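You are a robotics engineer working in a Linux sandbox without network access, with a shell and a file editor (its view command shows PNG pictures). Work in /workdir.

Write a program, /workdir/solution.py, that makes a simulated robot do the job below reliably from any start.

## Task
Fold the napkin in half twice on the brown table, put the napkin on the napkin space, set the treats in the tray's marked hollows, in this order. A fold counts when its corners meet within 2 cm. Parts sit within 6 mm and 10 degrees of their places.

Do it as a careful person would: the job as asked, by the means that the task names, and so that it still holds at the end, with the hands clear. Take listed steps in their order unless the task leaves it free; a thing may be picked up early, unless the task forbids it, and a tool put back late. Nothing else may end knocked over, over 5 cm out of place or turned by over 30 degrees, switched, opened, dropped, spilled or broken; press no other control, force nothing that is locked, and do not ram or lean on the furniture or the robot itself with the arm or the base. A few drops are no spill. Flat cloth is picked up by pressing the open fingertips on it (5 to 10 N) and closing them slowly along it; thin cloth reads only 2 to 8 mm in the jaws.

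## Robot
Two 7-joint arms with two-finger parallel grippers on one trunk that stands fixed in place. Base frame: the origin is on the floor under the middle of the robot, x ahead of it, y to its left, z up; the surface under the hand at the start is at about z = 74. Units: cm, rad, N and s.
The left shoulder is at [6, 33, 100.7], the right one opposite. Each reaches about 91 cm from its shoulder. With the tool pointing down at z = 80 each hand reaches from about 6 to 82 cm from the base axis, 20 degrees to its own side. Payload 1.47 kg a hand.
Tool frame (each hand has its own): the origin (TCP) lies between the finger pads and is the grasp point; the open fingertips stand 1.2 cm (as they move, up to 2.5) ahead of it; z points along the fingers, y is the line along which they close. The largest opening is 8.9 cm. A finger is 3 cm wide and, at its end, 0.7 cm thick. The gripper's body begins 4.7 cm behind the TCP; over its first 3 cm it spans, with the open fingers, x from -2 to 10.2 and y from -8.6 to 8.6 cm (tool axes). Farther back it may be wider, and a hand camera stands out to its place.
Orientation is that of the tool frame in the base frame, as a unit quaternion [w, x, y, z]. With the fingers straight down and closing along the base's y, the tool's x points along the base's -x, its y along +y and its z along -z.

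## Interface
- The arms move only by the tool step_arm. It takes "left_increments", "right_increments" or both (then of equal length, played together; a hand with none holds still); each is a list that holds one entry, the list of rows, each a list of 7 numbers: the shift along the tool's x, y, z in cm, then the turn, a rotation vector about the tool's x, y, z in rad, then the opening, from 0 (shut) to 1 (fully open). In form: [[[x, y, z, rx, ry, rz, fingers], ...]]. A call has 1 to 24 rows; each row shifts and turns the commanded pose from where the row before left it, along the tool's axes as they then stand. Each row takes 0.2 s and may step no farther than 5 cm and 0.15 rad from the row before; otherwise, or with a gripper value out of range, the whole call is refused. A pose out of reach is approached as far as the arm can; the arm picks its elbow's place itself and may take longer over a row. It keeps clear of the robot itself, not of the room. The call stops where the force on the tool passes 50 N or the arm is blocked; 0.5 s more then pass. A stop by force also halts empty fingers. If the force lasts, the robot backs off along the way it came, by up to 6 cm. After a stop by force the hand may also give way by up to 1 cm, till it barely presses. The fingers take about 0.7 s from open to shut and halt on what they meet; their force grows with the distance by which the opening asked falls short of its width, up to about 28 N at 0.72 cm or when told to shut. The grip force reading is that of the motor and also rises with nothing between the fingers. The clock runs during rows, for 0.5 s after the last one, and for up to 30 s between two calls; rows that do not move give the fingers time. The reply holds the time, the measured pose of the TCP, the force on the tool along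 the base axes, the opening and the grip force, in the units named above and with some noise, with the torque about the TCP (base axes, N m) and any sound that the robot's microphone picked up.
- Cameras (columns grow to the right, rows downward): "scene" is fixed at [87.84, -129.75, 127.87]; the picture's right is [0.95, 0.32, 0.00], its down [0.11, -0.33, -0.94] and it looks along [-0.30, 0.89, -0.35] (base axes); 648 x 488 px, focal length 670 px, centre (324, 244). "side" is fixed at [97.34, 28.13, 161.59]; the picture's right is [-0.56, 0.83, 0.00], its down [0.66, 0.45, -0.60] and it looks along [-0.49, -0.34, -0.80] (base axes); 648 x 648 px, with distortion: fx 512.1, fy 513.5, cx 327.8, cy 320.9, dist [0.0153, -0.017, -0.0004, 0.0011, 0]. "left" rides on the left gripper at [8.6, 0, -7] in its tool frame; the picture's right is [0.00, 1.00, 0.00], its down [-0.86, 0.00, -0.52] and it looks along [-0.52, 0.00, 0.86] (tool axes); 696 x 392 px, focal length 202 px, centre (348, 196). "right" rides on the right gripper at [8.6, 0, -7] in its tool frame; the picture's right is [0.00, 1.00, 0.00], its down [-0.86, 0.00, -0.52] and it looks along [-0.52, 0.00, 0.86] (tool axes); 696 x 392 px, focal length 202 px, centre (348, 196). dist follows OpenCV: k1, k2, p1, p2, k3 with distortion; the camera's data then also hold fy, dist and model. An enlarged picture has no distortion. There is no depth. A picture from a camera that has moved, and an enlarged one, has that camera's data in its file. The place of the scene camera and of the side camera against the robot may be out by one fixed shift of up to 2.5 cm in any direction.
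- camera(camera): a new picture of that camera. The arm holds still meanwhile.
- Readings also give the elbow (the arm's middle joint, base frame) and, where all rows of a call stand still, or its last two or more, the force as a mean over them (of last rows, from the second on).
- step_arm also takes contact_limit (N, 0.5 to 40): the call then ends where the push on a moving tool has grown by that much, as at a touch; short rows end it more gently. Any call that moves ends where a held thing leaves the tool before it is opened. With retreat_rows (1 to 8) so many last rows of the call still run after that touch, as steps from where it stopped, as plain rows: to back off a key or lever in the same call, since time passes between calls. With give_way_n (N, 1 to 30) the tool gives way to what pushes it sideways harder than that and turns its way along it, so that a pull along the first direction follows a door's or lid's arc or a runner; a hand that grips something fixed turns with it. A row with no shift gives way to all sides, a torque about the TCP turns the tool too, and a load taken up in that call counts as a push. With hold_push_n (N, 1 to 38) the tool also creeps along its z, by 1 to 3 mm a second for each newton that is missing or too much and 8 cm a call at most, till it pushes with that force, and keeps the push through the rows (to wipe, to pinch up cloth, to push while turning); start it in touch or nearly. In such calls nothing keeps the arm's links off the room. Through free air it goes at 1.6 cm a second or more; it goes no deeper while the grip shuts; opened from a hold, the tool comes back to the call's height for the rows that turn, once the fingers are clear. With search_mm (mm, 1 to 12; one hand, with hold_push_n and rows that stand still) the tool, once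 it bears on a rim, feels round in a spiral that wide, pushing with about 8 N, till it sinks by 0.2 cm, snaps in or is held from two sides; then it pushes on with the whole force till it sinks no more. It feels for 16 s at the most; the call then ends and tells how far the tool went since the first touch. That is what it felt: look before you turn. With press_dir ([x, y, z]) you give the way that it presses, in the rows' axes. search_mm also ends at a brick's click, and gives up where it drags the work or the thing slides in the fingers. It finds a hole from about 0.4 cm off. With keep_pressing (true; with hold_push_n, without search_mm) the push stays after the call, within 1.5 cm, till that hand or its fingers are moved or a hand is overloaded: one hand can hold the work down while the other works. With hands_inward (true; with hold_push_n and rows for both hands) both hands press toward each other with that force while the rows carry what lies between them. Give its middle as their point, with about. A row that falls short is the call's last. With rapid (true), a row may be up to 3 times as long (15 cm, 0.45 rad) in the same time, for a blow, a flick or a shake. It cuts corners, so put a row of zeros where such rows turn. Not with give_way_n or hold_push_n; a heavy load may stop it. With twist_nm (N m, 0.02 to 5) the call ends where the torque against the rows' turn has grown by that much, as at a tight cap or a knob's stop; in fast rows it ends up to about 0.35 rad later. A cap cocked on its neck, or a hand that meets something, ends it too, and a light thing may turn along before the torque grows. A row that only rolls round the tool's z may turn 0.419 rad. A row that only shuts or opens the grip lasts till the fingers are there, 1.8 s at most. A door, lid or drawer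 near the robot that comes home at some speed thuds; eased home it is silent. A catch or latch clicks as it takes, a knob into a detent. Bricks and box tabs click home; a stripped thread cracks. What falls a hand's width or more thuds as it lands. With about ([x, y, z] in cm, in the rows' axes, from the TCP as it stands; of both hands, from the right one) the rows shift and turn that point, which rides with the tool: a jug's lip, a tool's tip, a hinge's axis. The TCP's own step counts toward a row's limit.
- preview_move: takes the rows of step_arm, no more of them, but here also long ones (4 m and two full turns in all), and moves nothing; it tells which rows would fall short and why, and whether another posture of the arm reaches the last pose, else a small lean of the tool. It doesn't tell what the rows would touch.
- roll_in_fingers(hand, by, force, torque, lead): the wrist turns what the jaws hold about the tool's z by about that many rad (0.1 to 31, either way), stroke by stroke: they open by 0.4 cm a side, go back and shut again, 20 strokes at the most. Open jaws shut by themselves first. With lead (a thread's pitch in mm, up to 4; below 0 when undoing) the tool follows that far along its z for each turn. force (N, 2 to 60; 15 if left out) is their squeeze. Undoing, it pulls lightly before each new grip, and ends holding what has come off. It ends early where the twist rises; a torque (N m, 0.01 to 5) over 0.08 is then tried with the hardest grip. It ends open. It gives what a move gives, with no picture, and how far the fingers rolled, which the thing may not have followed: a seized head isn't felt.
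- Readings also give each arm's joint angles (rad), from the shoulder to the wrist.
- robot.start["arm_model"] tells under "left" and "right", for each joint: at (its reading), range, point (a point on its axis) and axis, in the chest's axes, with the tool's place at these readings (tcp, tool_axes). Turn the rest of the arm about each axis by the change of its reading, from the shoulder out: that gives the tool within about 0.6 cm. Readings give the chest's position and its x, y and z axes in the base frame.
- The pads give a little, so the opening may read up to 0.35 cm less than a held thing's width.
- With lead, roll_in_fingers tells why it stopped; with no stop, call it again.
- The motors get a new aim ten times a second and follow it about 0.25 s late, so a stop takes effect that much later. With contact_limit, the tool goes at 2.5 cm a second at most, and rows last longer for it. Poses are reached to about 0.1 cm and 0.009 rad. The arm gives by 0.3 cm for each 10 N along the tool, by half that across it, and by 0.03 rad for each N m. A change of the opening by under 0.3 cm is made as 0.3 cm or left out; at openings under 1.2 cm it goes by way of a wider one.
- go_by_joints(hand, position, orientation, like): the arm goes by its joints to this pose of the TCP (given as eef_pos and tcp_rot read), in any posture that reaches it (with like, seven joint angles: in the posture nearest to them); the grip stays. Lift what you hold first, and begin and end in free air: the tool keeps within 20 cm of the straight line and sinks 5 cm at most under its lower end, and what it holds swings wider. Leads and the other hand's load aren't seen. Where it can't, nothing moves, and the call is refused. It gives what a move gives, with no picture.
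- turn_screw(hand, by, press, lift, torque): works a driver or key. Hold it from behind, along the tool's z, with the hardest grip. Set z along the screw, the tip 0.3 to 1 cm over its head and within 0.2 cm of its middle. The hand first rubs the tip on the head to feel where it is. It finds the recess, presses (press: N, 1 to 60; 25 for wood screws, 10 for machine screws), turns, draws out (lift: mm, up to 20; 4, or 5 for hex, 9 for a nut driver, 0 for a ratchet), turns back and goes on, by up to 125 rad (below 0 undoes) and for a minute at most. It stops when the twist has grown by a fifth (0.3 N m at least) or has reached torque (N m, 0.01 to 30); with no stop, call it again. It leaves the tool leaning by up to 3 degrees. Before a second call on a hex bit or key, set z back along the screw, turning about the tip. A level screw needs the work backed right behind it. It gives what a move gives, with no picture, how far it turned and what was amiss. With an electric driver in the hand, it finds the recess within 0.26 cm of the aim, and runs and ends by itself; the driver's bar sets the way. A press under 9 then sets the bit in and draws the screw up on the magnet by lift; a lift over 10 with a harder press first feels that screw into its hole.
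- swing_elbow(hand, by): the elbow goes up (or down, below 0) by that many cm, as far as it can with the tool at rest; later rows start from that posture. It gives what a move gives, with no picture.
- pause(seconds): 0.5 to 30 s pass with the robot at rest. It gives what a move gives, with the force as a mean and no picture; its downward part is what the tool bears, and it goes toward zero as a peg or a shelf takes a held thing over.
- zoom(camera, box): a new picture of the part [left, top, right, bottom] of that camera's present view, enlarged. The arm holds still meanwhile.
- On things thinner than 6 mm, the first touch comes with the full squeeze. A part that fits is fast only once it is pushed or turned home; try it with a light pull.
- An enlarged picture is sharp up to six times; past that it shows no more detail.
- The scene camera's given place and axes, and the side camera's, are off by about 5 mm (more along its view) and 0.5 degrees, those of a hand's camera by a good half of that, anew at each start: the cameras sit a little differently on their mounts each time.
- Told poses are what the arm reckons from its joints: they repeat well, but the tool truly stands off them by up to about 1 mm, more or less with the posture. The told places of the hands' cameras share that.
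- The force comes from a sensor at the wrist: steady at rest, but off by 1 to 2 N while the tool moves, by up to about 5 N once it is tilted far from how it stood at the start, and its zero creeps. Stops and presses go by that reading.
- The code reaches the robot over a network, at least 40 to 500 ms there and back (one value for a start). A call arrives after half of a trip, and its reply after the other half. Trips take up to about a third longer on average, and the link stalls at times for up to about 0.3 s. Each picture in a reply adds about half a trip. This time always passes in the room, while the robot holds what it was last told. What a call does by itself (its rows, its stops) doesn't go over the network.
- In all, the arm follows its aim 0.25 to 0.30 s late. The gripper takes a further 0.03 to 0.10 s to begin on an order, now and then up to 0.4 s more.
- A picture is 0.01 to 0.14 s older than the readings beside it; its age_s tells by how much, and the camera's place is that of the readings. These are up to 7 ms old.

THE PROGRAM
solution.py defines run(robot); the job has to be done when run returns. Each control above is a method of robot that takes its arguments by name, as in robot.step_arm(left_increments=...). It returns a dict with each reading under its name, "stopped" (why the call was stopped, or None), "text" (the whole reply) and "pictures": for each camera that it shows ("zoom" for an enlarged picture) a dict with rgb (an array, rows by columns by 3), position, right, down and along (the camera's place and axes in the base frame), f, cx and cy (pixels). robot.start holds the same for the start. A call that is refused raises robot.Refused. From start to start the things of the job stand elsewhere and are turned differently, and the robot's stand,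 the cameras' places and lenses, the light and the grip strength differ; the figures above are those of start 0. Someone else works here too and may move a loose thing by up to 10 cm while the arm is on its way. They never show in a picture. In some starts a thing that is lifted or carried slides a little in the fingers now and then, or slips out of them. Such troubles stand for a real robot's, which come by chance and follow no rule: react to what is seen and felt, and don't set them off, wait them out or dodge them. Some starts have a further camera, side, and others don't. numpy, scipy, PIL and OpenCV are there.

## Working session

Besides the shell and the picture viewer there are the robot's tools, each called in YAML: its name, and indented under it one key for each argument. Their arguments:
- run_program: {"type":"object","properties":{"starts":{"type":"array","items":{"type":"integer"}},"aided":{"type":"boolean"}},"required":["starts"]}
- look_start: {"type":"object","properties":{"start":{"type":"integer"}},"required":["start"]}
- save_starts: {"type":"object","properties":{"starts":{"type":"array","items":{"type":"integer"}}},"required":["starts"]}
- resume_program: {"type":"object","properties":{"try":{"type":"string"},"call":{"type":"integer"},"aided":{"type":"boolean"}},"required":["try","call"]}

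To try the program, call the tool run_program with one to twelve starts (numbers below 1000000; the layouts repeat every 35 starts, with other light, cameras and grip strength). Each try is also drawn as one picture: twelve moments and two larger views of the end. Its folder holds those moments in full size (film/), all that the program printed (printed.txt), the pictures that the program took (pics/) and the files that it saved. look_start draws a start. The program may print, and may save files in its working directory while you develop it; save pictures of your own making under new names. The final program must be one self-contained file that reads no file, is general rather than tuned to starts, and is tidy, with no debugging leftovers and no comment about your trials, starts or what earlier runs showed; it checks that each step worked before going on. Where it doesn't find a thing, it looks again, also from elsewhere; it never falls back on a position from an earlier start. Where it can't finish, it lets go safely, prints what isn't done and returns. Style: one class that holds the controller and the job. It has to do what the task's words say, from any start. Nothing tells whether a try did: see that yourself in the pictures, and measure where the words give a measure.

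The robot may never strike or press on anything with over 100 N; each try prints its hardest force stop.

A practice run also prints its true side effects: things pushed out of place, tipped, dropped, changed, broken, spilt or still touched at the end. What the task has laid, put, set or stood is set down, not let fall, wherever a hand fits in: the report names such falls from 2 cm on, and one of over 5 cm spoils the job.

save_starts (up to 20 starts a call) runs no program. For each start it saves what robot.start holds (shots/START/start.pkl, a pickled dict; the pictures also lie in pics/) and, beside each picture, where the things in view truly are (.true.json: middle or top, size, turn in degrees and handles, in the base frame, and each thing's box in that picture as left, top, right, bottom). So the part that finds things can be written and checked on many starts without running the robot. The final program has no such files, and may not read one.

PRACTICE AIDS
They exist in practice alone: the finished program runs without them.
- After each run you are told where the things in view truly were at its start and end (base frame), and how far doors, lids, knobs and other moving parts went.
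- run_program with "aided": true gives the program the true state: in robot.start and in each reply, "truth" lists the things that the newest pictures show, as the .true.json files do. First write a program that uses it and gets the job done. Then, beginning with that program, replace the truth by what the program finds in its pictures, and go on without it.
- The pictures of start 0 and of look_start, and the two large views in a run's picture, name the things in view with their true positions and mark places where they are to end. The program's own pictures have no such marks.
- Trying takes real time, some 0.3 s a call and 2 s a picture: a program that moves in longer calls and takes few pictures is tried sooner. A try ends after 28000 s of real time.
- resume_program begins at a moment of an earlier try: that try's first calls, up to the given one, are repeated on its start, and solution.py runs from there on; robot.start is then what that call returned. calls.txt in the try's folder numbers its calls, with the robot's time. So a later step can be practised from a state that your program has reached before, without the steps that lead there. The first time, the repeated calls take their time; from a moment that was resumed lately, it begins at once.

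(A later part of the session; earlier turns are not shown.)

run_program:
  starts: [8751,8752,8753,8756,8760,8762,8763,8765,8768,8770,8774,8775]

```text
start 8751: the program ran to its end; ended at 417 s after 234 calls; force stops 0; side effects: none; picture: runs/077_start8751/film.png
truly, at the start (base frame, cm): napkin middle [60.2, 21.5, 74.2], its own corners [[44.2, 37.1, 74.0], [44.1, 6.0, 74.0], [76.0, 5.5, 74.1], [76.1, 37.4, 74.0]], 100% lying open; brown table top [66.0, 0.0, 74.0], turned -90.0 degrees; napkin space top [48.7, -19.2, 74.8], turned -96.0 degrees; wooden treat tray middle [47.8, -28.3, 74.9], turned -96.0 degrees; small milk bottle middle [67.2, -16.0, 79.2], turned 75.0 degrees; mince pie middle [55.4, 0.3, 75.4], turned 78.0 degrees; small orange middle [66.8, -49.7, 76.2], turned 23.0 degrees; small apple middle [85.2, -27.5, 76.4], turned -6.0 degrees; carrot middle [74.0, -5.0, 75.1], turned 7.0 degrees
truly, at the end (base frame, cm): napkin middle [48.9, -19.6, 75.1], its own corners [[56.7, -13.3, 74.9], [57.1, -13.4, 74.8], [57.5, -14.2, 74.8], [56.5, -13.1, 74.9]], 23% lying open; brown table top [66.0, 0.0, 74.0], turned -90.0 degrees; napkin space top [48.7, -19.2, 74.8], turned -96.0 degrees; wooden treat tray middle [47.8, -28.3, 74.9], turned -96.0 degrees; small milk bottle middle [53.1, -38.7, 80.0], turned -7.0 degrees; mince pie middle [42.2, -37.5, 76.2], turned 142.0 degrees; small orange middle [52.5, -45.9, 77.0], turned 23.0 degrees; small apple middle [41.9, -44.6, 77.2], turned 12.0 degrees; carrot middle [47.3, -32.6, 75.9], turned -96.0 degrees
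The napkin lies folded on its space and all treats sit in their hollows.

start 8752: the program ran to its end; ended at 462 s after 248 calls; force stops 0; side effects: none; picture: runs/077_start8752/film.png
truly, at the start (base frame, cm): napkin middle [47.8, 33.0, 74.2], its own corners [[34.8, 51.2, 74.0], [29.2, 20.7, 74.0], [60.5, 14.4, 74.1], [66.4, 45.8, 74.0]], 100% lying open; brown table top [61.0, 10.0, 74.0], turned -90.0 degrees; napkin space top [41.0, -12.1, 74.8], turned -93.0 degrees; wooden treat tray middle [40.5, -21.2, 74.9], turned -93.0 degrees; small milk bottle middle [46.3, 5.1, 79.2], turned 27.0 degrees; mince pie middle [66.3, -12.5, 75.4], turned 120.0 degrees; small orange middle [61.5, -43.0, 76.2], turned -112.0 degrees; small apple middle [70.4, -28.8, 76.4], turned -165.0 degrees; carrot middle [63.4, -1.3, 75.1], turned 2.0 degrees
truly, at the end (base frame, cm): napkin middle [40.8, -12.5, 75.2], its own corners [[48.1, -5.8, 74.9], [47.5, -5.2, 74.9], [47.3, -5.8, 74.8], [48.2, -5.7, 74.9]], 22% lying open; brown table top [61.0, 10.0, 74.0], turned -90.0 degrees; napkin space top [41.0, -12.1, 74.8], turned -93.0 degrees; wooden treat tray middle [40.5, -21.2, 74.9], turned -93.0 degrees; small milk bottle middle [46.4, -31.0, 80.0], turned -31.0 degrees; mince pie middle [35.5, -30.6, 76.2], turned -15.0 degrees; small orange middle [46.0, -38.5, 77.0], turned -109.0 degrees; small apple middle [35.1, -37.8, 77.2], turned -79.0 degrees; carrot middle [40.2, -25.5, 75.9], turned -93.0 degrees
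The napkin lies folded on its space and all treats sit in their hollows.

start 8753: the program ran to its end; ended at 381 s after 211 calls; force stops 0; side effects: none; picture: runs/077_start8753/film.png
truly, at the start (base frame, cm): napkin middle [44.7, 30.1, 74.2], its own corners [[27.3, 44.2, 74.0], [30.0, 13.2, 74.0], [61.9, 15.6, 74.1], [59.2, 47.4, 74.0]], 100% lying open; brown table top [61.0, 5.0, 74.0], turned -90.0 degrees; napkin space top [42.1, -15.2, 74.8], turned -92.0 degrees; wooden treat tray middle [41.8, -24.3, 74.9], turned -92.0 degrees; small milk bottle middle [68.8, -18.4, 79.2], turned 52.0 degrees; mince pie middle [59.8, -11.5, 75.4], turned -129.0 degrees; small orange middle [69.5, -33.1, 76.2], turned 64.0 degrees; small apple middle [73.4, 6.1, 76.4], turned -31.0 degrees; carrot middle [64.9, 1.6, 75.1], turned 8.0 degrees; white greeting card middle [87.0, -41.0, 79.3], turned -106.0 degrees
truly, at the end (base frame, cm): napkin middle [42.2, -15.5, 75.1], its own corners [[49.6, -8.6, 74.9], [50.1, -8.4, 74.8], [50.2, -9.1, 74.8], [49.5, -8.6, 74.9]], 23% lying open; brown table top [61.0, 5.0, 74.0], turned -90.0 degrees; napkin space top [42.1, -15.2, 74.8], turned -92.0 degrees; wooden treat tray middle [41.8, -24.3, 74.9], turned -92.0 degrees; small milk bottle middle [47.6, -34.2, 80.0], turned -22.0 degrees; mince pie middle [36.8, -34.0, 76.2], turned 116.0 degrees; small orange middle [47.3, -41.7, 77.0], turned 53.0 degrees; small apple middle [36.5, -41.0, 77.2], turned 13.0 degrees; carrot middle [41.4, -28.7, 75.9], turned -92.0 degrees
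The napkin lies folded on its space and all treats sit in their hollows.

start 8756: the program ran to its end; ended at 462 s after 238 calls; force stops 0; side effects: none; picture: runs/077_start8756/film.png
truly, at the start (base frame, cm): napkin middle [46.8, 30.6, 74.2], its own corners [[32.1, 47.5, 74.0], [29.4, 16.5, 74.0], [61.3, 13.3, 74.1], [64.0, 45.1, 74.0]], 100% lying open; brown table top [61.0, 5.0, 74.0], turned -90.0 degrees; napkin space top [43.3, -34.4, 74.8], turned 94.0 degrees; wooden treat tray middle [42.7, -25.3, 74.9], turned 94.0 degrees; small milk bottle middle [65.0, -17.1, 79.2], turned -48.0 degrees; mince pie middle [49.6, 4.1, 75.4], turned 103.0 degrees; small orange middle [67.1, -28.0, 76.2], turned 45.0 degrees; small apple middle [72.4, -2.2, 76.4], turned 96.0 degrees; carrot middle [65.1, 0.5, 75.1], turned -9.0 degrees; white greeting card middle [87.0, -41.0, 79.3], turned -106.0 degrees
truly, at the end (base frame, cm): napkin middle [43.2, -34.8, 75.2], its own corners [[49.3, -26.5, 74.9], [48.6, -27.2, 74.8], [49.7, -27.2, 74.8], [49.2, -26.9, 74.9]], 23% lying open; brown table top [61.0, 5.0, 74.0], turned -90.0 degrees; napkin space top [43.1, -34.3, 74.8], turned 94.0 degrees; wooden treat tray middle [42.4, -25.2, 74.9], turned 94.0 degrees; small milk bottle middle [35.4, -16.1, 80.0], turned 17.0 degrees; mince pie middle [46.2, -15.2, 76.2], turned 157.0 degrees; small orange middle [34.8, -8.7, 77.0], turned 41.0 degrees; small apple middle [45.7, -7.6, 77.2], turned 168.0 degrees; carrot middle [42.3, -20.9, 75.9], turned -85.0 degrees
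The napkin lies folded on its space and all treats sit in their hollows.

start 8760: the program ran to its end; ended at 798 s after 481 calls; force stops 0; side effects: none; picture: runs/077_start8760/film.png
truly, at the start (base frame, cm): napkin middle [58.2, 27.3, 74.2], its own corners [[43.1, 43.8, 74.0], [41.2, 12.5, 74.0], [73.1, 10.9, 74.0], [75.1, 42.1, 74.0]], 100% lying open; brown table top [66.0, 5.0, 74.0], turned -90.0 degrees; napkin space top [50.8, -20.9, 74.8], turned -99.0 degrees; wooden treat tray middle [49.4, -29.9, 74.9], turned -99.0 degrees; small milk bottle middle [70.4, -34.9, 79.2], turned 169.0 degrees; mince pie middle [56.3, -0.7, 75.4], turned -111.0 degrees; small orange middle [72.4, -21.4, 76.2], turned -67.0 degrees; small apple middle [69.4, -11.2, 76.4], turned -137.0 degrees; carrot middle [72.3, 5.8, 75.2], turned -1.0 degrees
truly, at the end (base frame, cm): napkin middle [51.0, -20.9, 75.0], its own corners [[58.9, -15.1, 74.9], [59.9, -15.2, 74.8], [60.1, -16.1, 74.8], [58.8, -15.2, 75.0]], 23% lying open; brown table top [66.0, 5.0, 74.0], turned -90.0 degrees; napkin space top [50.8, -20.9, 74.8], turned -99.0 degrees; wooden treat tray middle [49.4, -29.9, 74.9], turned -99.0 degrees; small milk bottle middle [58.4, -25.5, 77.3], turned 127.0 degrees; mince pie middle [43.5, -38.7, 76.2], turned 159.0 degrees; small orange middle [52.7, -47.9, 77.0], turned -71.0 degrees; small apple middle [42.5, -45.9, 77.2], turned -136.0 degrees; carrot middle [48.7, -34.0, 76.0], turned -99.0 degrees
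I cannot find the milk.
I cannot find the milk.
I cannot find the milk.
I cannot seat the milk. Not done: set the treats in their hollows.

start 8762: the program ran to its end; ended at 424 s after 219 calls; force stops 0; side effects: none; picture: runs/077_start8762/film.png
truly, at the start (base frame, cm): napkin middle [48.8, 35.9, 74.2], its own corners [[31.1, 49.6, 74.0], [34.5, 18.6, 74.0], [66.4, 21.8, 74.1], [62.8, 53.5, 74.0]], 100% lying open; brown table top [66.0, 10.0, 74.0], turned -90.0 degrees; napkin space top [44.3, 1.4, 74.8], turned -89.0 degrees; wooden treat tray middle [44.5, -7.8, 74.9], turned -89.0 degrees; small milk bottle middle [81.0, -2.7, 79.2], turned -122.0 degrees; mince pie middle [78.7, -17.0, 75.4], turned -76.0 degrees; small orange middle [61.8, -37.7, 76.2], turned 35.0 degrees; small apple middle [66.8, -17.0, 76.4], turned 43.0 degrees; carrot middle [67.4, -1.9, 75.1], turned 27.0 degrees
truly, at the end (base frame, cm): napkin middle [44.6, 1.4, 75.2], its own corners [[51.5, 9.0, 74.9], [50.9, 8.8, 74.9], [50.4, 9.1, 74.8], [51.0, 8.5, 75.0]], 20% lying open; brown table top [66.0, 10.0, 74.0], turned -90.0 degrees; napkin space top [44.3, 1.4, 74.8], turned -89.0 degrees; wooden treat tray middle [44.5, -7.8, 74.9], turned -89.0 degrees; small milk bottle middle [51.0, -17.3, 80.0], turned -85.0 degrees; mince pie middle [40.2, -17.5, 76.2], turned -4.0 degrees; small orange middle [51.1, -24.9, 77.0], turned 50.0 degrees; small apple middle [40.4, -25.0, 77.2], turned 102.0 degrees; carrot middle [44.8, -12.1, 75.9], turned 90.0 degrees
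The napkin lies folded on its space and all treats sit in their hollows.

start 8763: the program ran to its end; ended at 404 s after 215 calls; force stops 0; side effects: none; picture: runs/077_start8763/film.png
truly, at the start (base frame, cm): napkin middle [45.9, 22.8, 74.2], its own corners [[30.1, 38.6, 74.0], [29.5, 7.5, 74.0], [61.5, 6.5, 74.1], [62.1, 38.5, 74.0]], 100% lying open; brown table top [61.0, 0.0, 74.0], turned -90.0 degrees; napkin space top [40.8, -21.6, 74.8], turned -90.0 degrees; wooden treat tray middle [40.9, -30.7, 74.9], turned -90.0 degrees; small milk bottle middle [57.3, -31.9, 79.2], turned -167.0 degrees; mince pie middle [74.8, -19.9, 75.4], turned 97.0 degrees; small orange middle [61.0, -40.3, 76.2], turned 40.0 degrees; small apple middle [59.8, -19.2, 76.4], turned -102.0 degrees; carrot middle [59.8, -5.9, 75.1], turned -30.0 degrees
truly, at the end (base frame, cm): napkin middle [40.6, -21.8, 75.1], its own corners [[47.5, -14.1, 74.9], [47.2, -14.0, 74.8], [46.8, -13.9, 74.8], [48.0, -14.9, 75.0]], 23% lying open; brown table top [61.0, 0.0, 74.0], turned -90.0 degrees; napkin space top [40.8, -21.6, 74.8], turned -90.0 degrees; wooden treat tray middle [40.9, -30.7, 74.9], turned -90.0 degrees; small milk bottle middle [47.3, -40.2, 80.0], turned 130.0 degrees; mince pie middle [36.6, -40.2, 76.2], turned -12.0 degrees; small orange middle [47.4, -47.8, 77.0], turned -43.0 degrees; small apple middle [36.6, -47.7, 77.2], turned -172.0 degrees; carrot middle [40.8, -35.2, 75.9], turned -90.0 degrees
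The napkin lies folded on its space and all treats sit in their hollows.

start 8765: the program ran to its end; ended at 463 s after 225 calls; force stops 0; side effects: none; picture: runs/077_start8765/film.png
truly, at the start (base frame, cm): napkin middle [39.1, 6.9, 74.2], its own corners [[22.5, 21.9, 74.0], [23.6, -9.2, 74.0], [55.5, -8.5, 74.1], [54.4, 23.4, 74.0]], 100% lying open; brown table top [56.0, -10.0, 74.0], turned -90.0 degrees; napkin space top [36.0, -37.2, 74.8], turned -83.0 degrees; wooden treat tray middle [37.1, -46.3, 74.9], turned -83.0 degrees; small milk bottle middle [46.3, -18.7, 79.2], turned 155.0 degrees; mince pie middle [57.1, -32.9, 75.4], turned 123.0 degrees; small orange middle [68.2, -50.3, 76.2], turned -140.0 degrees; small apple middle [69.5, -35.2, 76.4], turned -57.0 degrees; carrot middle [66.8, -19.1, 75.1], turned 7.0 degrees
truly, at the end (base frame, cm): napkin middle [36.0, -37.5, 75.2], its own corners [[41.5, -29.4, 75.1], [41.5, -29.4, 75.1], [41.7, -30.7, 74.8], [42.1, -29.8, 75.4]], 21% lying open; brown table top [56.0, -10.0, 74.0], turned -90.0 degrees; napkin space top [36.0, -37.2, 74.8], turned -83.0 degrees; wooden treat tray middle [37.1, -46.3, 74.9], turned -83.0 degrees; small milk bottle middle [44.6, -54.9, 80.0], turned 87.0 degrees; mince pie middle [33.8, -56.4, 76.2], turned 43.0 degrees; small orange middle [45.5, -62.4, 77.0], turned -162.0 degrees; small apple middle [34.7, -63.8, 77.2], turned -122.0 degrees; carrot middle [37.7, -50.4, 75.9], turned -83.0 degrees
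The napkin lies folded on its space and all treats sit in their hollows.

start 8768: the program ran to its end; ended at 484 s after 246 calls; force stops 0; side effects: none; picture: runs/077_start8768/film.png
truly, at the start (base frame, cm): napkin middle [42.7, 30.2, 74.2], its own corners [[23.0, 40.9, 74.0], [31.4, 10.9, 74.0], [62.3, 19.1, 74.1], [53.7, 49.9, 74.0]], 100% lying open; brown table top [56.0, 5.0, 74.0], turned -90.0 degrees; napkin space top [37.4, -9.1, 74.8], turned -85.0 degrees; wooden treat tray middle [38.1, -18.2, 74.9], turned -85.0 degrees; small milk bottle middle [69.4, -10.7, 79.2], turned -25.0 degrees; mince pie middle [66.5, -23.6, 75.4], turned 91.0 degrees; small orange middle [62.7, -36.8, 76.2], turned -39.0 degrees; small apple middle [59.6, -9.9, 76.4], turned 60.0 degrees; carrot middle [57.7, 1.5, 75.1], turned -1.0 degrees; green greeting card middle [82.0, 33.0, 79.3], turned -96.0 degrees; blue greeting card middle [82.0, 17.0, 79.3], turned -81.0 degrees; red greeting card middle [82.0, 49.0, 79.3], turned -76.0 degrees
truly, at the end (base frame, cm): napkin middle [37.1, -9.2, 75.1], its own corners [[43.5, -1.5, 74.9], [43.6, -1.2, 74.9], [43.8, -1.1, 74.8], [43.9, -1.8, 75.0]], 22% lying open; brown table top [56.0, 5.0, 74.0], turned -90.0 degrees; napkin space top [37.4, -9.1, 74.8], turned -85.0 degrees; wooden treat tray middle [38.1, -18.2, 74.9], turned -85.0 degrees; small milk bottle middle [45.2, -27.2, 80.0], turned -96.0 degrees; mince pie middle [34.4, -28.2, 76.2], turned -8.0 degrees; small orange middle [45.8, -34.7, 77.0], turned -37.0 degrees; small apple middle [35.0, -35.6, 77.2], turned 122.0 degrees; carrot middle [38.4, -22.4, 75.9], turned -86.0 degrees
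The napkin lies folded on its space and all treats sit in their hollows.

start 8770: the program ran to its end; ended at 576 s after 286 calls; force stops 0; side effects: none; picture: runs/077_start8770/film.png
truly, at the start (base frame, cm): napkin middle [47.2, 20.9, 74.2], its own corners [[31.4, 36.7, 74.0], [30.9, 5.6, 74.0], [62.8, 4.7, 74.1], [63.3, 36.6, 74.0]], 100% lying open; brown table top [56.0, 0.0, 74.0], turned -90.0 degrees; napkin space top [34.8, -19.0, 74.8], turned -86.0 degrees; wooden treat tray middle [35.4, -28.2, 74.9], turned -86.0 degrees; small milk bottle middle [68.1, -5.1, 79.2], turned 177.0 degrees; mince pie middle [59.0, -19.9, 75.4], turned -13.0 degrees; small orange middle [59.5, -40.3, 76.2], turned 180.0 degrees; small apple middle [55.2, -29.2, 76.4], turned 94.0 degrees; carrot middle [59.3, -8.2, 75.1], turned 8.0 degrees; blue greeting card middle [82.0, 12.0, 79.3], turned -81.0 degrees
truly, at the end (base frame, cm): napkin middle [34.9, -19.1, 75.0], its own corners [[41.4, -12.0, 75.0], [41.7, -11.0, 74.9], [41.6, -11.5, 74.8], [41.6, -11.9, 75.0]], 22% lying open; brown table top [56.0, 0.0, 74.0], turned -90.0 degrees; napkin space top [34.8, -19.1, 74.8], turned -86.0 degrees; wooden treat tray middle [35.4, -28.2, 74.9], turned -86.0 degrees; small milk bottle middle [42.1, -37.4, 80.0], turned 105.0 degrees; mince pie middle [31.4, -38.1, 76.2], turned 72.0 degrees; small orange middle [42.8, -44.9, 77.0], turned 171.0 degrees; small apple middle [31.9, -45.7, 77.2], turned 164.0 degrees; carrot middle [36.0, -33.0, 75.9], turned -88.0 degrees
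I cannot find the carrot.
I cannot seat the carrot. Not done: set the treats in their hollows.

start 8774: the program ran to its end; ended at 475 s after 229 calls; force stops 0; side effects: none; picture: runs/077_start8774/film.png
truly, at the start (base frame, cm): napkin middle [51.0, 35.8, 74.2], its own corners [[34.9, 51.3, 74.0], [34.9, 20.2, 74.0], [66.9, 19.8, 74.1], [66.9, 51.8, 74.0]], 100% lying open; brown table top [66.0, 10.0, 74.0], turned -90.0 degrees; napkin space top [51.5, -1.7, 74.8], turned -86.0 degrees; wooden treat tray middle [52.1, -10.8, 74.9], turned -86.0 degrees; small milk bottle middle [79.9, -12.1, 79.2], turned -139.0 degrees; mince pie middle [76.1, -23.2, 75.4], turned 170.0 degrees; small orange middle [67.6, -42.3, 76.2], turned -117.0 degrees; small apple middle [78.4, 9.8, 76.4], turned -69.0 degrees; carrot middle [69.5, 0.5, 75.1], turned 9.0 degrees; green greeting card middle [92.0, 38.0, 79.3], turned -96.0 degrees; blue greeting card middle [92.0, 22.0, 79.3], turned -81.0 degrees
truly, at the end (base frame, cm): napkin middle [51.4, -2.0, 75.1], its own corners [[58.0, 5.7, 74.9], [58.2, 5.8, 74.9], [58.7, 5.4, 74.9], [58.1, 5.5, 75.0]], 23% lying open; brown table top [66.0, 10.0, 74.0], turned -90.0 degrees; napkin space top [51.5, -1.7, 74.8], turned -86.0 degrees; wooden treat tray middle [52.1, -10.8, 74.9], turned -86.0 degrees; small milk bottle middle [59.1, -19.9, 80.0], turned -81.0 degrees; mince pie middle [48.3, -21.0, 76.2], turned 78.0 degrees; small orange middle [59.7, -27.5, 77.0], turned -104.0 degrees; small apple middle [48.7, -28.1, 77.2], turned -15.0 degrees; carrot middle [52.4, -15.3, 75.9], turned -86.0 degrees
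The napkin lies folded on its space and all treats sit in their hollows.

start 8775: the program ran to its end; ended at 448 s after 217 calls; force stops 0; side effects: none; picture: runs/077_start8775/film.png
truly, at the start (base frame, cm): napkin middle [51.3, 33.1, 74.2], its own corners [[34.1, 47.4, 74.0], [36.4, 16.4, 74.0], [68.3, 18.4, 74.1], [65.9, 50.3, 74.0]], 100% lying open; brown table top [61.0, 10.0, 74.0], turned -90.0 degrees; napkin space top [40.0, -5.0, 74.8], turned -86.0 degrees; wooden treat tray middle [40.6, -14.2, 74.9], turned -86.0 degrees; small milk bottle middle [63.4, -19.9, 79.2], turned -130.0 degrees; mince pie middle [59.8, -3.9, 75.4], turned -15.0 degrees; small orange middle [74.5, -35.4, 76.2], turned 29.0 degrees; small apple middle [72.2, -8.9, 76.4], turned -63.0 degrees; carrot middle [70.9, 6.5, 75.1], turned 8.0 degrees
truly, at the end (base frame, cm): napkin middle [40.2, -5.3, 75.1], its own corners [[46.7, 2.1, 74.9], [47.8, 1.8, 74.8], [47.2, 2.0, 74.8], [46.8, 2.3, 74.9]], 21% lying open; brown table top [61.0, 10.0, 74.0], turned -90.0 degrees; napkin space top [40.0, -5.0, 74.8], turned -86.0 degrees; wooden treat tray middle [40.6, -14.2, 74.9], turned -86.0 degrees; small milk bottle middle [47.6, -23.3, 80.0], turned -70.0 degrees; mince pie middle [36.8, -23.9, 76.2], turned -127.0 degrees; small orange middle [48.1, -30.7, 77.0], turned 34.0 degrees; small apple middle [37.4, -31.5, 77.2], turned 1.0 degrees; carrot middle [41.1, -18.4, 75.9], turned -86.0 degrees
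The napkin lies folded on its space and all treats sit in their hollows.
```

```bash
cd /workdir; ls runs/077_start8760 runs/077_start8770; cat runs/077_start8760/printed.txt; cat runs/077_start8770/printed.txt; cat src/h_treats.py
```

```text
runs/077_start8760:
calls.txt
film
film.png
pics
printed.txt
solution.py

runs/077_start8770:
calls.txt
film
film.png
pics
printed.txt
solution.py
I cannot find the milk.
I cannot find the milk.
I cannot find the milk.
I cannot seat the milk. Not done: set the treats in their hollows.
I cannot find the carrot.
I cannot seat the carrot. Not done: set the treats in their hollows.
    # ------------------------------------------------------ finding a treat

    def refresh(self, names):
        """Look again where these treats stand, from further places while some are not seen; gives those."""
        known = [self.treats[name][0] for name in names if name in self.treats]
        unseen = {name for name in names if name not in self.treats or not self.on_tray(self.treats[name][0])}
        for spot in [np.mean(known, axis=0) if known else (68, -22), (70, -38), (68, -6)]:
            if unseen:
                unseen -= self.note_treats(self.look('right', at(spot, TABLE), 30, 46), spot)
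        return unseen

    def hunt(self, name, spot):
        """Enter where a wide view of a spot shows the treat, on the table or astray on the tray."""
        view = self.look('right', at(spot, TABLE), 30, 48)
        self.find_tray(view, self.tray[0], 12)
        found = (self.find_treat(view, name, spot, 45, allowed=self.on_bare_table)
                 or self.find_treat(view, name, spot, 30, TRAY_TOP, self.on_tray))
        if found:
            self.treats[name] = found
        return bool(found)

    def sight(self, name):
        """Enter a treat's exact place, as seen from straight above; False if it is not near where it was."""
        for _ in range(3):
            near = self.treats[name][0]
            floor = self.floor_under(name, near)
            views = (self.look('right', at(near, floor + TREATS[name].level), 14, 28, 0, slant) for slant in (0, -22))
            found = next(filter(None, (self.find_treat(view, name, near, 13, floor) for view in views)), None)
            if not found:
                break
            self.treats[name] = found
            if apart(found[0], near) < 2.5 and floor == self.floor_under(name, found[0]):
                return True
        return False

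    def locate(self, name):
        """The middle of a treat, hunted for if it is not where it was last seen."""
        spots = [(70, -30), (66, 0), (62, -55), self.tray[0], (48, 25)]
        if name in self.treats:
            if self.sight(name):
                return self.treats[name][0]
            if name == 'milk':
                self.raise_bottle()
            spots.insert(0, self.treats[name][0])
        if not any(self.hunt(name, spot) and self.sight(name) for spot in spots):
            raise Failed(f'I cannot find the {name}')
        return self.treats[name][0]

    def floor_under(self, name, point):
        if not self.on_tray(point):
            return TABLE
        in_space = (point - self.tray[0]) @ heading(self.tray[1]) < 1.3
        return TRAY_FLOOR + 0.5 if in_space or apart(point, self.hollow(name, 0)) < 1.3 else TRAY_TOP

    def find_stem(self, name, unseen):
        """Which way a fruit's stem points; if it shows from no side, the direction given for that."""
        centre, evidence = self.treats[name][0], 0
        for swing, slant in (0, 0), (0, -35), (0, 35), (90, 0):
            view = self.look('right', centre, 5, 24, swing, slant)
            evidence = evidence + self.stem_evidence(view, name, centre)
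            stem = DIRECTIONS[evidence.argmax()]
            self.note('stem', name, slant, evidence.max(), tilt(stem), bearing(stem))
            if tilt(stem) < ASKEW and evidence.max() > 0.1:
                break
        return stem if evidence.max() > 0.1 else unseen

    def sits(self, view, name, leeway):
        """Whether a picture of the tray shows the treat in its hollow."""
        hollow = self.hollow(name, TRAY_FLOOR + TREATS[name].level)
        if name == 'orange' and self.still_at(view, name, hollow, 0, 0.6, leeway):  # glare may wash its colour out
            return True
        found = self.find_treat(view, name, hollow, 3, TRAY_FLOOR)
        self.note('sits', name, found and (found[0] - hollow, wrap(found[1] - self.tray[1] - 90, 180)))
        return bool(found) and apart(found[0], hollow) < leeway

    def inspect(self, newest):
        """Look that the newest treat sits in its hollow and the others are still in theirs; if in doubt, again."""
        view = self.view_tray(10, 36)
        self.seated.add(newest)
        leeways = {name: 0.46 if name == newest else 0.6 for name in self.seated}
        for name in [name for name in leeways if not self.sits(view, name, leeways[name])]:
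            for swing, slant in (30, 0), (0, -22):
                view = self.look('right', self.hollow(name, TRAY_FLOOR + TREATS[name].level), 20, 34, swing, slant)
                self.find_tray(view, self.tray[0], 12)
                if self.sits(view, name, leeways[name]):
                    break
            else:
                self.seated.remove(name)

    # ----------------------------------------------------- handling a treat

    def best_hold(self, hand, name, centre, floor, axis, leans, rolls=(0,)):
        """The (merit, side, lean, roll) that is within reach and keeps the hand farthest from the other treats."""
        out, obstacles = self.outward(hand, centre), self.obstacles(name)
        swings = [wrap(axis + k - out) for k in (0, 180)] if name in LONG else range(-120, 121, 10)
        options = []
        for swing, lean, roll in itertools.product(swings, leans, rolls):
            position, axes = holding(name, centre, floor, out + swing, lean, roll)
            strain = max(self.strain(hand, position + z * UP, axes) for z in (0, 8)) + max(abs(swing) - 155, 0)
            room = clearance(position, axes, TREATS[name].width + 2, obstacles)
            merit = min(room, 2.5) - 3 * strain - abs(swing) / 200 - abs(lean - 14) / 30 - abs(roll) / 20
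            options.append((merit, out + swing, lean, roll))
        return max(options)

    def plan_pick(self, hand, name):
        centre, angle = self.treats[name]
        leans = range(2, 33 if apart(centre, self.shoulder(hand)) < EASY_REACH else 57, 6)
        rolls = range(-24, 25, 8) if name in LONG else (0,)
        return self.best_hold(hand, name, centre, self.floor_under(name, centre), angle, leans, rolls)

    def holds(self, hand, name):
        treat = TREATS[name]
        return treat.squeeze + 0.12 < self.width(hand) < treat.width + 0.6 and self.now[hand + '_finger_force'] > 1.5

    def grip(self, hand, name, position, axes):
        """Lower the open hand round a treat and shut it; if that fails, lift it clear again."""
        treat = TREATS[name]
        self.move(hand, position, step=0.5, contact_limit=8)
        if self.is_at(hand, position, axes):
            self.set_opening(hand, [*np.arange(treat.squeeze, treat.width + 1.15, 0.4)[::-1], treat.squeeze])
            if self.holds(hand, name):
                return True
        self.let_go(hand, treat.width + 2.2)
        return False

    def let_go(self, hand, opening):
        position, axes = self.pose(hand)
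        self.set_opening(hand, [*np.linspace(self.width(hand), opening, 5)[1:], opening])
        self.follow([{hand: (position + z * UP, axes, None)} for z in (1, 3, 11)], step=3)

    def pick(self, hand, name, wary):
        """Take a treat, if wary only after a last look that it is still there; True if it is held."""
        treat, (centre, angle) = TREATS[name], self.treats[name]
        position, axes = holding(name, centre, self.floor_under(name, centre), *self.plan_pick(hand, name)[1:])
        if not self.travel(hand, position + (treat.height - treat.grip + 3) * UP, axes, treat.width + 2.2):
            return False
        if wary and not self.still_at(self.shoot(hand, centre, 8), name, centre, angle, 0.5, 0.7):
            return False
        return self.grip(hand, name, position, axes)

    def lowest_route(self, hand, name, start, end):
        """Path for a held treat's underside that bends round the others and keeps as low as it can."""
        others, share = self.obstacles(name), np.linspace(0, 1, 13)[:, None]
        spare = 2.3 if name == 'milk' else 1.5  # a bottle that slides in the fingers must not trip
        lowest = TABLE + (spare if len(self.treats) >= len(WANTED) else 6)
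        span, shoulder, routes = 8.5 if name in LONG else 6.5, self.shoulder(hand), []
        for bend in 0, -4, 4, -8, 8, -12, 12:
            path = start + share * (end - start) + bend * np.sin(np.pi * share) * heading(bearing(end - start) + 90)
            gaps = np.linalg.norm(others[:, None, :2] - path[None, 2:-2, :2], axis=2)
            over = (others[:, 2:] + np.select([gaps < span, gaps < 12], [1.2, -4], -99)).max(0, initial=lowest)
            raised = np.minimum(outside(path, *self.tray, TRAY_SIZE), outside(path, *self.napkin)) < span
            levels = np.maximum(np.pad(over, 2, mode='edge'), raised * (TRAY_TOP + spare))
            path[:, 2] = ndimage.maximum_filter1d(levels, 3)
            far = max(apart(point, shoulder) for point in path) - apart(start, shoulder)
            if bend == 0 or (far < 2 and path[:, 0].min() > end[0] - 2):
                routes.append((levels.max() + 0.1 * abs(bend), path))
        return min(routes, key=lambda route: route[0])[1]

    def carry(self, hand, name, target, floor):
        """Carry the held treat low, to above the pose in which it would stand on the floor."""
        start, axes = self.pose(hand)
        path = self.lowest_route(hand, name, start, target[0]) + (target[0][2] - floor) * UP
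        swings = [wrap(bearing(a[:, 0]) - self.outward(hand, p)) for p, a in ((start, axes), target)]
        route = [(start + 0.7 * UP, axes), (path[0], axes)] if start[2] < path[0, 2] - 0.7 else []
        for point, swing in zip(path[1:], np.linspace(*swings, len(path))[1:]):
            side = self.outward(hand, point) + swing
            route.append((point, leaning(side + 180, lean_of(axes)) @ pointing_down(side)))
        self.follow([{hand: (*pose, None)} for pose in route], step=1.2 if name == 'milk' else 2.5)

    def put_down(self, hand, name, position, axes):
        """Set the held treat down with the hand in this pose."""
        self.carry(hand, name, (position, axes), self.floor_under(name, position))
        self.move(hand, position - 0.3 * UP, axes, step=0.3, contact_limit=4)
        self.let_go(hand, TREATS[name].width + 1.8)

    def free_shift(self, hand, name, position, axes, avoid):
        """The shift that takes a treat, held in this pose, to a free place on the table near the right arm."""
        treat, centre, things = TREATS[name], self.treats[name][0], self.things(name)
        needed, down = 3 + np.abs(treat.outline[:, :2]).max(), (TABLE - self.floor_under(name, centre)) * UP

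        def cost(shift):
            room = np.linalg.norm((things - centre - shift)[:, :2], axis=1).min() * self.on_bare_table(centre + shift)
            room = min([room] + [outside(centre + shift, *patch) - 1.5 for patch in avoid])
            crowding = max(0, needed - room, 1.5 - clearance(position + shift, axes, treat.width + 2, things),
                           *(self.bounds[0] + 6 - (centre + shift)[:2]), *((centre + shift)[:2] - self.bounds[1]))
            far = max(apart(centre + shift, self.shoulder('right')), 58) + np.linalg.norm(shift) / 3
            return far + 5 * (crowding + self.strain(hand, position + shift, axes))

        return min((length * heading(way) + down for length in range(1, 30, 3) for way in range(0, 360, 10)), key=cost)

    def fetch(self, name, wary, turned=0., avoid=()):
        """Bring a treat nearer and turn it by so many degrees, with the hand that reaches it best."""
        centre, angle = self.treats[name]
        hand = min(HANDS, key=lambda one: max(apart(centre, self.shoulder(one)), 70) + (one == 'left'))
        if hand == 'left':
            self.park('right')
        if self.pick(hand, name, wary):
            (position, axes), spin = self.pose(hand), turn(UP, turned)
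            position, axes = centre + spin @ (position - centre), spin @ axes
            shift = self.free_shift(hand, name, position, axes, avoid)
            self.note('fetch', hand, centre, shift, lean_of(axes), turned)
            self.put_down(hand, name, position + shift, axes)
            self.treats[name] = centre + shift, angle + turned
        if hand == 'left':
            self.park('left')

    def plan_pitch(self, name, stem):
        """(tilt that is left, first pose, last pose) of the best way to pitch a treat's stem or neck upward."""
        centre, wide = self.treats[name][0], TREATS[name].width + 2.2
        centre = at(centre, self.floor_under(name, centre) + TREATS[name].width / 2)
        things = self.obstacles(name) if self.on_tray(centre) else self.things(name)
        out = self.outward('right', centre)
        swings = wrap(bearing(stem) - out + np.array([0, 180])) if name == FALLEN else np.arange(-120, 121, 10)

        def poses(side, height):
            for lean in range(-40, 66, 5):
                axes = leaning(side + 180, lean) @ pointing_down(side)
                position = centre + height * UP - 1.3 * axes[:, 2]
                lowest = position[2] + min((axes @ corner)[2] for corner in ((10.5, 0, -4.7), (-4.5, 0, -7.7)))
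                if (lowest > TABLE + 2 and not self.strain('right', position + 5 * UP, axes)
                        and clearance(position, axes, wide, things) > 0.7):
                    yield position, axes

        options = [(tilt(last[1] @ first[1].T @ stem), first, last) for side in out + swings[np.abs(swings) < 150]
                   for first, last in itertools.product(poses(side, 0), poses(side, 2.95 if name == FALLEN else 0))]
        return min(options, key=lambda one: one[0] + sum(tilt(-axes[:, 2]) for _, axes in one[1:]) / 20, default=(180,))

    def turn_upright(self, name, stem):
        """Take a treat that lies askew, pitch it up and set it down; it is first moved if there is no room."""
        (centre, angle), wide = self.treats[name], TREATS[name].width + 2.2
        left, *poses = self.plan_pitch(name, stem)
        self.note('upright', left, [(bearing(axes[:, 0]), lean_of(axes)) for _, axes in poses])
        if name == FALLEN and left > 3:
            self.fetch(name, True, wrap(self.outward('right', centre) + 90 - angle, 180))
        elif left > max(tilt(stem) - 35, 15) and not self.on_tray(centre):
            self.fetch(name, True)
        elif poses and self.travel('right', poses[0][0] + 5 * UP, poses[0][1], wide):
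            if self.grip('right', name, *poses[0]):
                rise = 2.5 if name == FALLEN else 1.2
                self.follow([{'right': (position + rise * UP, axes, None)} for position, axes in poses], step=0.5)
                self.move('right', poses[1][0] - 0.9 * UP, poses[1][1], step=0.15, contact_limit=3)
                self.let_go('right', wide)

    def raise_bottle(self):
        """Stand the milk up again if it has fallen over."""
        self.treats[FALLEN] = self.treats.pop('milk')
        for attempt in range(6):
            spot = self.treats[FALLEN][0]
            if not (self.sight(FALLEN) or not attempt and self.hunt(FALLEN, spot) and self.sight(FALLEN)):
                break
            self.turn_upright(FALLEN, heading(self.treats[FALLEN][1]))
        self.treats['milk'] = at(self.treats.pop(FALLEN)[0], TABLE + TREATS['milk'].level), 0.

    def seat(self, name):
        """Carry the held treat to its hollow and set it down there; False if it is lost on the way."""
        origin = self.pose('right')
        floor, lean = TRAY_TOP if name == 'carrot' else TRAY_FLOOR, lean_of(origin[1])
        for _ in range(5):
            hollow = self.hollow(name, 0)
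            side = self.best_hold('right', name, hollow, floor, self.tray[1] + 90, (lean,))[1]
            self.carry('right', name, holding(name, hollow, floor, side, lean), floor)
            for rise in 0, 7, 14:
                if rise:
                    self.rise(['right'], 7)
                if not self.holds('right', name):
                    self.treats[name] = at(self.pose('right')[0], TABLE + TREATS[name].level), 0.
                    return False
                if self.find_tray(self.shoot('right', at(hollow, TRAY_TOP), 18 + rise), self.tray[0], 12):
                    break
            if apart(hollow, self.hollow(name, 0)) < 1:
                break
        if name == 'carrot':
            side += wrap(self.tray[1] + 90 - side, 180)
        position, axes = holding(name, self.hollow(name, 0), floor, side, lean)
        heights = self.pose('right')[0][2], position[2] + 2.4
        self.follow([{'right': (at(position, z), axes, None)} for z in heights], step=2)
        self.move('right', position - 0.3 * UP, axes, step=0.15, contact_limit=4)
        high = self.pose('right')[0][2] - position[2]
        self.note('down', name, high, self.width('right'))
        if high > 1.6 and not self.now['stopped'] and self.holds('right', name):
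            self.put_down('right', name, *origin)
            return False
        if 0.75 < high < 1.6 and name in ('pie', 'milk') and self.holds('right', name):
            still = [[[0, 0, 0, 0, 0, 0, self.opening['right'] / FULL_OPENING]] * 3]
            self.call('step_arm', right_increments=still, hold_push_n=5, search_mm=5, press_dir=(-axes[2]).tolist())
            self.note('search', self.pose('right')[0] - position)
        self.treats[name] = self.hollow(name, TRAY_FLOOR + TREATS[name].level), self.tray[1] + 90
        self.let_go('right', TREATS[name].width + 1.8)
        return True

    def set_treat(self, name, attempt):
        """One try at a treat: it is fetched if it lies far off, turned up if askew, and else taken to its hollow."""
        wary, mind_stem = attempt % 3 < 2, name in STEMS and attempt < 8
        if apart(self.locate(name), self.shoulder('right')) > EASY_REACH:
            self.fetch(name, wary)
        elif mind_stem and tilt(stem := self.find_stem(name, heading(0) if attempt else UP)) > ASKEW:
            self.turn_upright(name, stem)
        elif self.pick('right', name, wary) and self.seat(name):
            self.inspect(name)
            if mind_stem and name in self.seated and tilt(self.find_stem(name, UP)) > ASKEW:
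                self.seated.remove(name)

    def set_treats(self):
        tries = dict.fromkeys(WANTED, 0)
        while waiting := [name for name in WANTED if name not in self.seated and tries[name] < 11]:
            unseen = self.refresh(waiting)
            ease = {name: 1.5 if name in unseen else min(self.plan_pick('right', name)[0], 0.8) for name in waiting}
            name = max(waiting, key=lambda one: ease[one] - tries[one] / 2)
            try:
                self.set_treat(name, tries[name])
            except Failed as trouble:
                print(f'{trouble}.')
                tries[name] += 3
            tries[name] += 1
        if missing := [name for name in WANTED if name not in self.seated]:
            raise Failed(f"I cannot seat the {', the '.join(missing)}")
```

```bash
cd /workdir; cat src/e_thing_vision.py; cat src/i_job.py
```

```text
    # -------------------------------------------- seeing the tray and treats

    def candidates(self, picture, outline, feature, near, radius, angles):
        """Likely (score, centre, bearing) of an outline within a radius of a place, the best first."""
        scale = 3
        reach = int(np.ceil(np.linalg.norm(outline[:, :2], axis=1).max() * scale)) + 1
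        view, places = self.top_view(picture, near, 0, (radius + reach / scale,) * 2, scale)
        slope = np.dstack([ndimage.gaussian_filter(feature(view), 0.9, o, truncate=3) for o in ((1, 0), (0, 1))])
        slope = np.nan_to_num(slope / np.sqrt((slope ** 2).sum(-1, keepdims=True) + (0.15 / scale) ** 2))
        scores = []
        for angle in angles:
            kernel = np.zeros((2 * reach + 1, 2 * reach + 1, 2), np.float32)
            cells = np.round(placed(outline, 0, angle)[:, :2] * scale).astype(int) + reach
            np.add.at(kernel, tuple(cells.T), placed(outline[:, 2:], 0, angle)[:, :2] / len(outline))
            scores.append(cv2.matchTemplate(slope.astype(np.float32), kernel, cv2.TM_CCORR))
        best, turned = np.max(scores, axis=0), np.argmax(scores, axis=0)
        peaks = np.argwhere((best == ndimage.maximum_filter(best, 2 * scale + 1)) & (best > 0.25))
        found = [(best[r, c], places[r + reach, c + reach], angles[turned[r, c]]) for r, c in peaks]
        return sorted(found, key=lambda one: -one[0])[:40]

    def snap(self, picture, outline, feature, centre, angle, bulge=0.):
        """Fit an outline to the edges near it; gives the share of it that is seen, the centre and the bearing."""
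        leverage = outline[:, 0] * outline[:, 3] - outline[:, 1] * outline[:, 2]
        sight = centre - picture['position']
        for span in (0.7, 0.4, 0.3):
            offsets = np.arange(-span, span + 0.01, 0.025)
            normals = placed(outline[:, 2:], 0, angle)
            swell = bulge * (np.hypot(1, normals @ sight / sight[2]) - 1)
            lines = placed(outline, centre, angle)[:, None] + (offsets - swell[:, None])[..., None] * normals[:, None]
            rise = np.gradient(feature(self.sample(picture, lines, 0.06)), 0.025, axis=1)
            in_view = max(np.isfinite(rise).all(1).sum(), 0.6 * len(outline))
            rise = ndimage.gaussian_filter1d(np.nan_to_num(rise), 2, axis=1)
            gaps, strength = offsets[rise.argmax(1)], np.clip(rise.max(1) / 0.6, 0, 1) ** 2
            effect = np.c_[normals[:, :2], leverage, np.ones(len(outline))]
            change, weight = np.zeros(4), strength
            for tolerance in (0.4, 0.2, 0.1, 0.07, 0.07):
                change = np.linalg.solve(effect.T * weight @ effect + 0.05 * np.eye(4), effect.T * weight @ gaps)
                weight = strength / (1 + ((gaps - effect @ change) / tolerance) ** 2)
            centre, angle = centre + at(change, 0), angle + np.degrees(change[2])
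        seen = (np.abs(gaps - effect @ change) < 0.15) & (strength > 0.15)
        return seen.sum() / in_view * (-0.2 - 0.12 * (bulge > 0) < change[3] < 0.22), centre, angle

    def find_tray(self, picture, near, radius):
        """Enter the tray's place if the picture shows it; the treats that sit in it go along."""
        outline = np.concatenate([TRAY_FRAME] + [HOLLOWS[name] for name in HOLLOWS if name not in self.seated])
        angles = self.tray[1] + np.arange(-36, 37, 2.) if self.tray else np.arange(0, 360, 2.)
        found = self.candidates(picture, outline, brightness, at(near, TRAY_TOP), radius, angles)
        fits = [self.snap(picture, outline, brightness, centre, angle + flip)
                for _, centre, angle in found[:3] for flip in ((0,) if self.tray else (0, 180))]
        share, *tray = max(fits, key=lambda fit: fit[0], default=(0,))
        self.note('tray', share, self.tray and tray and (tray[0] - self.tray[0], tray[1] - self.tray[1]))
        if share > 0.5:
            self.tray = tuple(tray)
            for name in self.seated:
                self.treats[name] = self.hollow(name, TRAY_FLOOR + TREATS[name].level), self.tray[1] + 90
        return share > 0.5

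    def looks_like(self, picture, name, centre, angle):
        """Whether the colours within a found outline are those of the treat."""
        treat = TREATS[name]
        if name == 'pie':
            star = [centre + 0.8 * heading(angle + a) for a in range(0, 360, 72)]
            filling = [centre + 1.6 * heading(angle + a) for a in range(36, 360, 72)]
            light, dark = np.median(self.sample(picture, np.array([star, filling]))[..., 1], axis=1)
            return dark < 0.62 * light
        if name == FALLEN:
            spots = placed([[(x, y) for y in (-1, 0, 1)] for x in (4.85, 0)], centre, angle)
            cap, body = redness(self.sample(picture, spots))
            return np.median(cap) > 0.3 and np.median(body) < 0.12
        around = placed(np.multiply.outer((1.2, 1.45), treat.outline[:, :2]), centre, angle)
        red, green, _ = self.sample(picture, around).T
        if np.mean(green > 1.1 * red) > 0.08 and name in ('apple', 'milk'):  # a square of the plaid
            return False
        if name == 'milk':
            red, green, blue = self.sample(picture, placed(ring(2.2)[None], centre - 5.2 * UP, 0))[0].T
            if np.mean((blue > 0.55 * red) & (green > 0.7 * red) & (green > 70)) < 0.4:
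                return False
        inside = placed(np.multiply.outer((0.35, 0.55, 0.75), treat.outline[:, :2]), centre, angle)
        red, green, blue = self.sample(picture, inside).T
        if name == 'orange' and np.nanpercentile(red, 10) < 0.55 * np.nanpercentile(red, 85):
            return False
        tint, glare = (green - blue) / np.maximum(red - blue, 1), red > 225
        coloured = np.where(glare, red > 1.3 * blue, (red > 1.6 * blue) & (red > 1.33 * green))
        return np.mean(coloured & (treat.tint[0] < tint) & (tint < treat.tint[1] * np.where(glare, 1.2, 1))) > 0.55

    def find_treat(self, picture, name, near, radius, floor=TABLE, allowed=lambda place: True):
        """(centre, bearing) of a treat that stands on the given floor near a place, or None."""
        treat, fits = TREATS[name], []
        near = at(near, floor + treat.level)
        for feature in treat.features:
            found = self.candidates(picture, treat.outline, feature, near, radius, treat.turns)
            for score, centre, angle in [one for one in found if one[0] > treat.least and allowed(one[1])][:6]:
                if self.looks_like(picture, name, centre, angle):
                    share, centre, angle = self.snap(picture, treat.outline, feature, centre, angle, treat.bulge)
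                    if share > 0.65 and (radius < 5 or score + share > treat.least + 0.9):
                        fits.append((score + share, centre, angle))
        return max(fits, key=lambda fit: fit[0])[1:] if fits else None

    def refit(self, picture, name, centre, angle):
        """Fits (share seen, centre, bearing) of a treat's outline from where it is thought to be, the best first."""
        treat = TREATS[name]
        return sorted((self.snap(picture, treat.outline, feature, centre, angle, treat.bulge)
                       for feature in treat.features), key=lambda fit: -fit[0])

    def still_at(self, picture, name, centre, angle, least, leeway):
        return any(share > least and apart(place, centre) < leeway
                   for share, place, _ in self.refit(picture, name, centre, angle))

    def stem_evidence(self, picture, name, centre):
        """For each of DIRECTIONS, how much the picture speaks for or against the fruit's stem lying that way."""
        centre = self.refit(picture, name, centre, 0)[0][1]
        sight = picture['position'] - centre
        scale = picture['f'] / np.linalg.norm(sight)
        red = np.log(ndimage.gaussian_filter(picture['rgb'][..., 0] + 20., 0.04 * scale))
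        dark = ndimage.maximum_filter(ndimage.black_tophat(red, int(0.8 * scale)), int(0.3 * scale) | 1)
        dark = ndimage.gaussian_filter(np.minimum(dark, 0.4), 0.12 * scale)
        seen = self.sample(dict(picture, rgb=dark), (centre + STEMS[name] * DIRECTIONS)[None])[0]
        facing = np.clip(3 * DIRECTIONS @ sight / np.linalg.norm(sight), 0, 1)
        return facing * np.nan_to_num(seen - 0.15)

    def on_tray(self, point):
        return outside(point, *self.tray, TRAY_SIZE) < 0

    def on_bare_table(self, point):
        return not self.on_tray(point) and outside(point, *self.napkin) > 1

    def note_treats(self, picture, near):
        """Enter the treats that a wide view shows on the bare table; gives their names."""
        found = {name: self.find_treat(picture, name, near, 45, allowed=self.on_bare_table)
                 for name in WANTED if name not in self.seated}
        found = {name: place for name, place in found.items() if place}
        self.treats.update(found)
        return set(found)

    # ------------------------------------------------------------------- job

    def withdraw(self, hand):
        """Set down whatever a hand still holds, and take it clear of the table."""
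        if 0.05 < self.width(hand) and self.opening[hand] < self.width(hand) and self.now[hand + '_finger_force'] > 1.5:
            self.move(hand, at(self.pose(hand)[0], TABLE + 3), step=0.5, contact_limit=5)
            self.set_opening(hand, np.linspace(self.width(hand), min(self.width(hand) + 3, FULL_OPENING), 5))
        self.park(hand)

    def work(self):
        steps = {'look round': self.survey,
                 'fold the napkin in half': lambda: self.fold(FIRST_FOLD),
                 'fold it in half again': lambda: self.fold(SECOND_FOLD),
                 'put it on the napkin space': self.move_napkin,
                 'set it square there': self.square_napkin,
                 'set the treats in their hollows': self.set_treats}
        for number, step in enumerate(steps.values()):
            try:
                step()
            except (Failed, self.robot.Refused) as trouble:
                print(f"{trouble}. Not done: {'; '.join(list(steps)[number:])}.")
                break
        else:
            print('The napkin lies folded on its space and all treats sit in their hollows.')
        for hand in HANDS:
            self.withdraw(hand)

    def note(self, *a):
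        pass


def run(robot):
    TreatTrayJob(robot).work()
```

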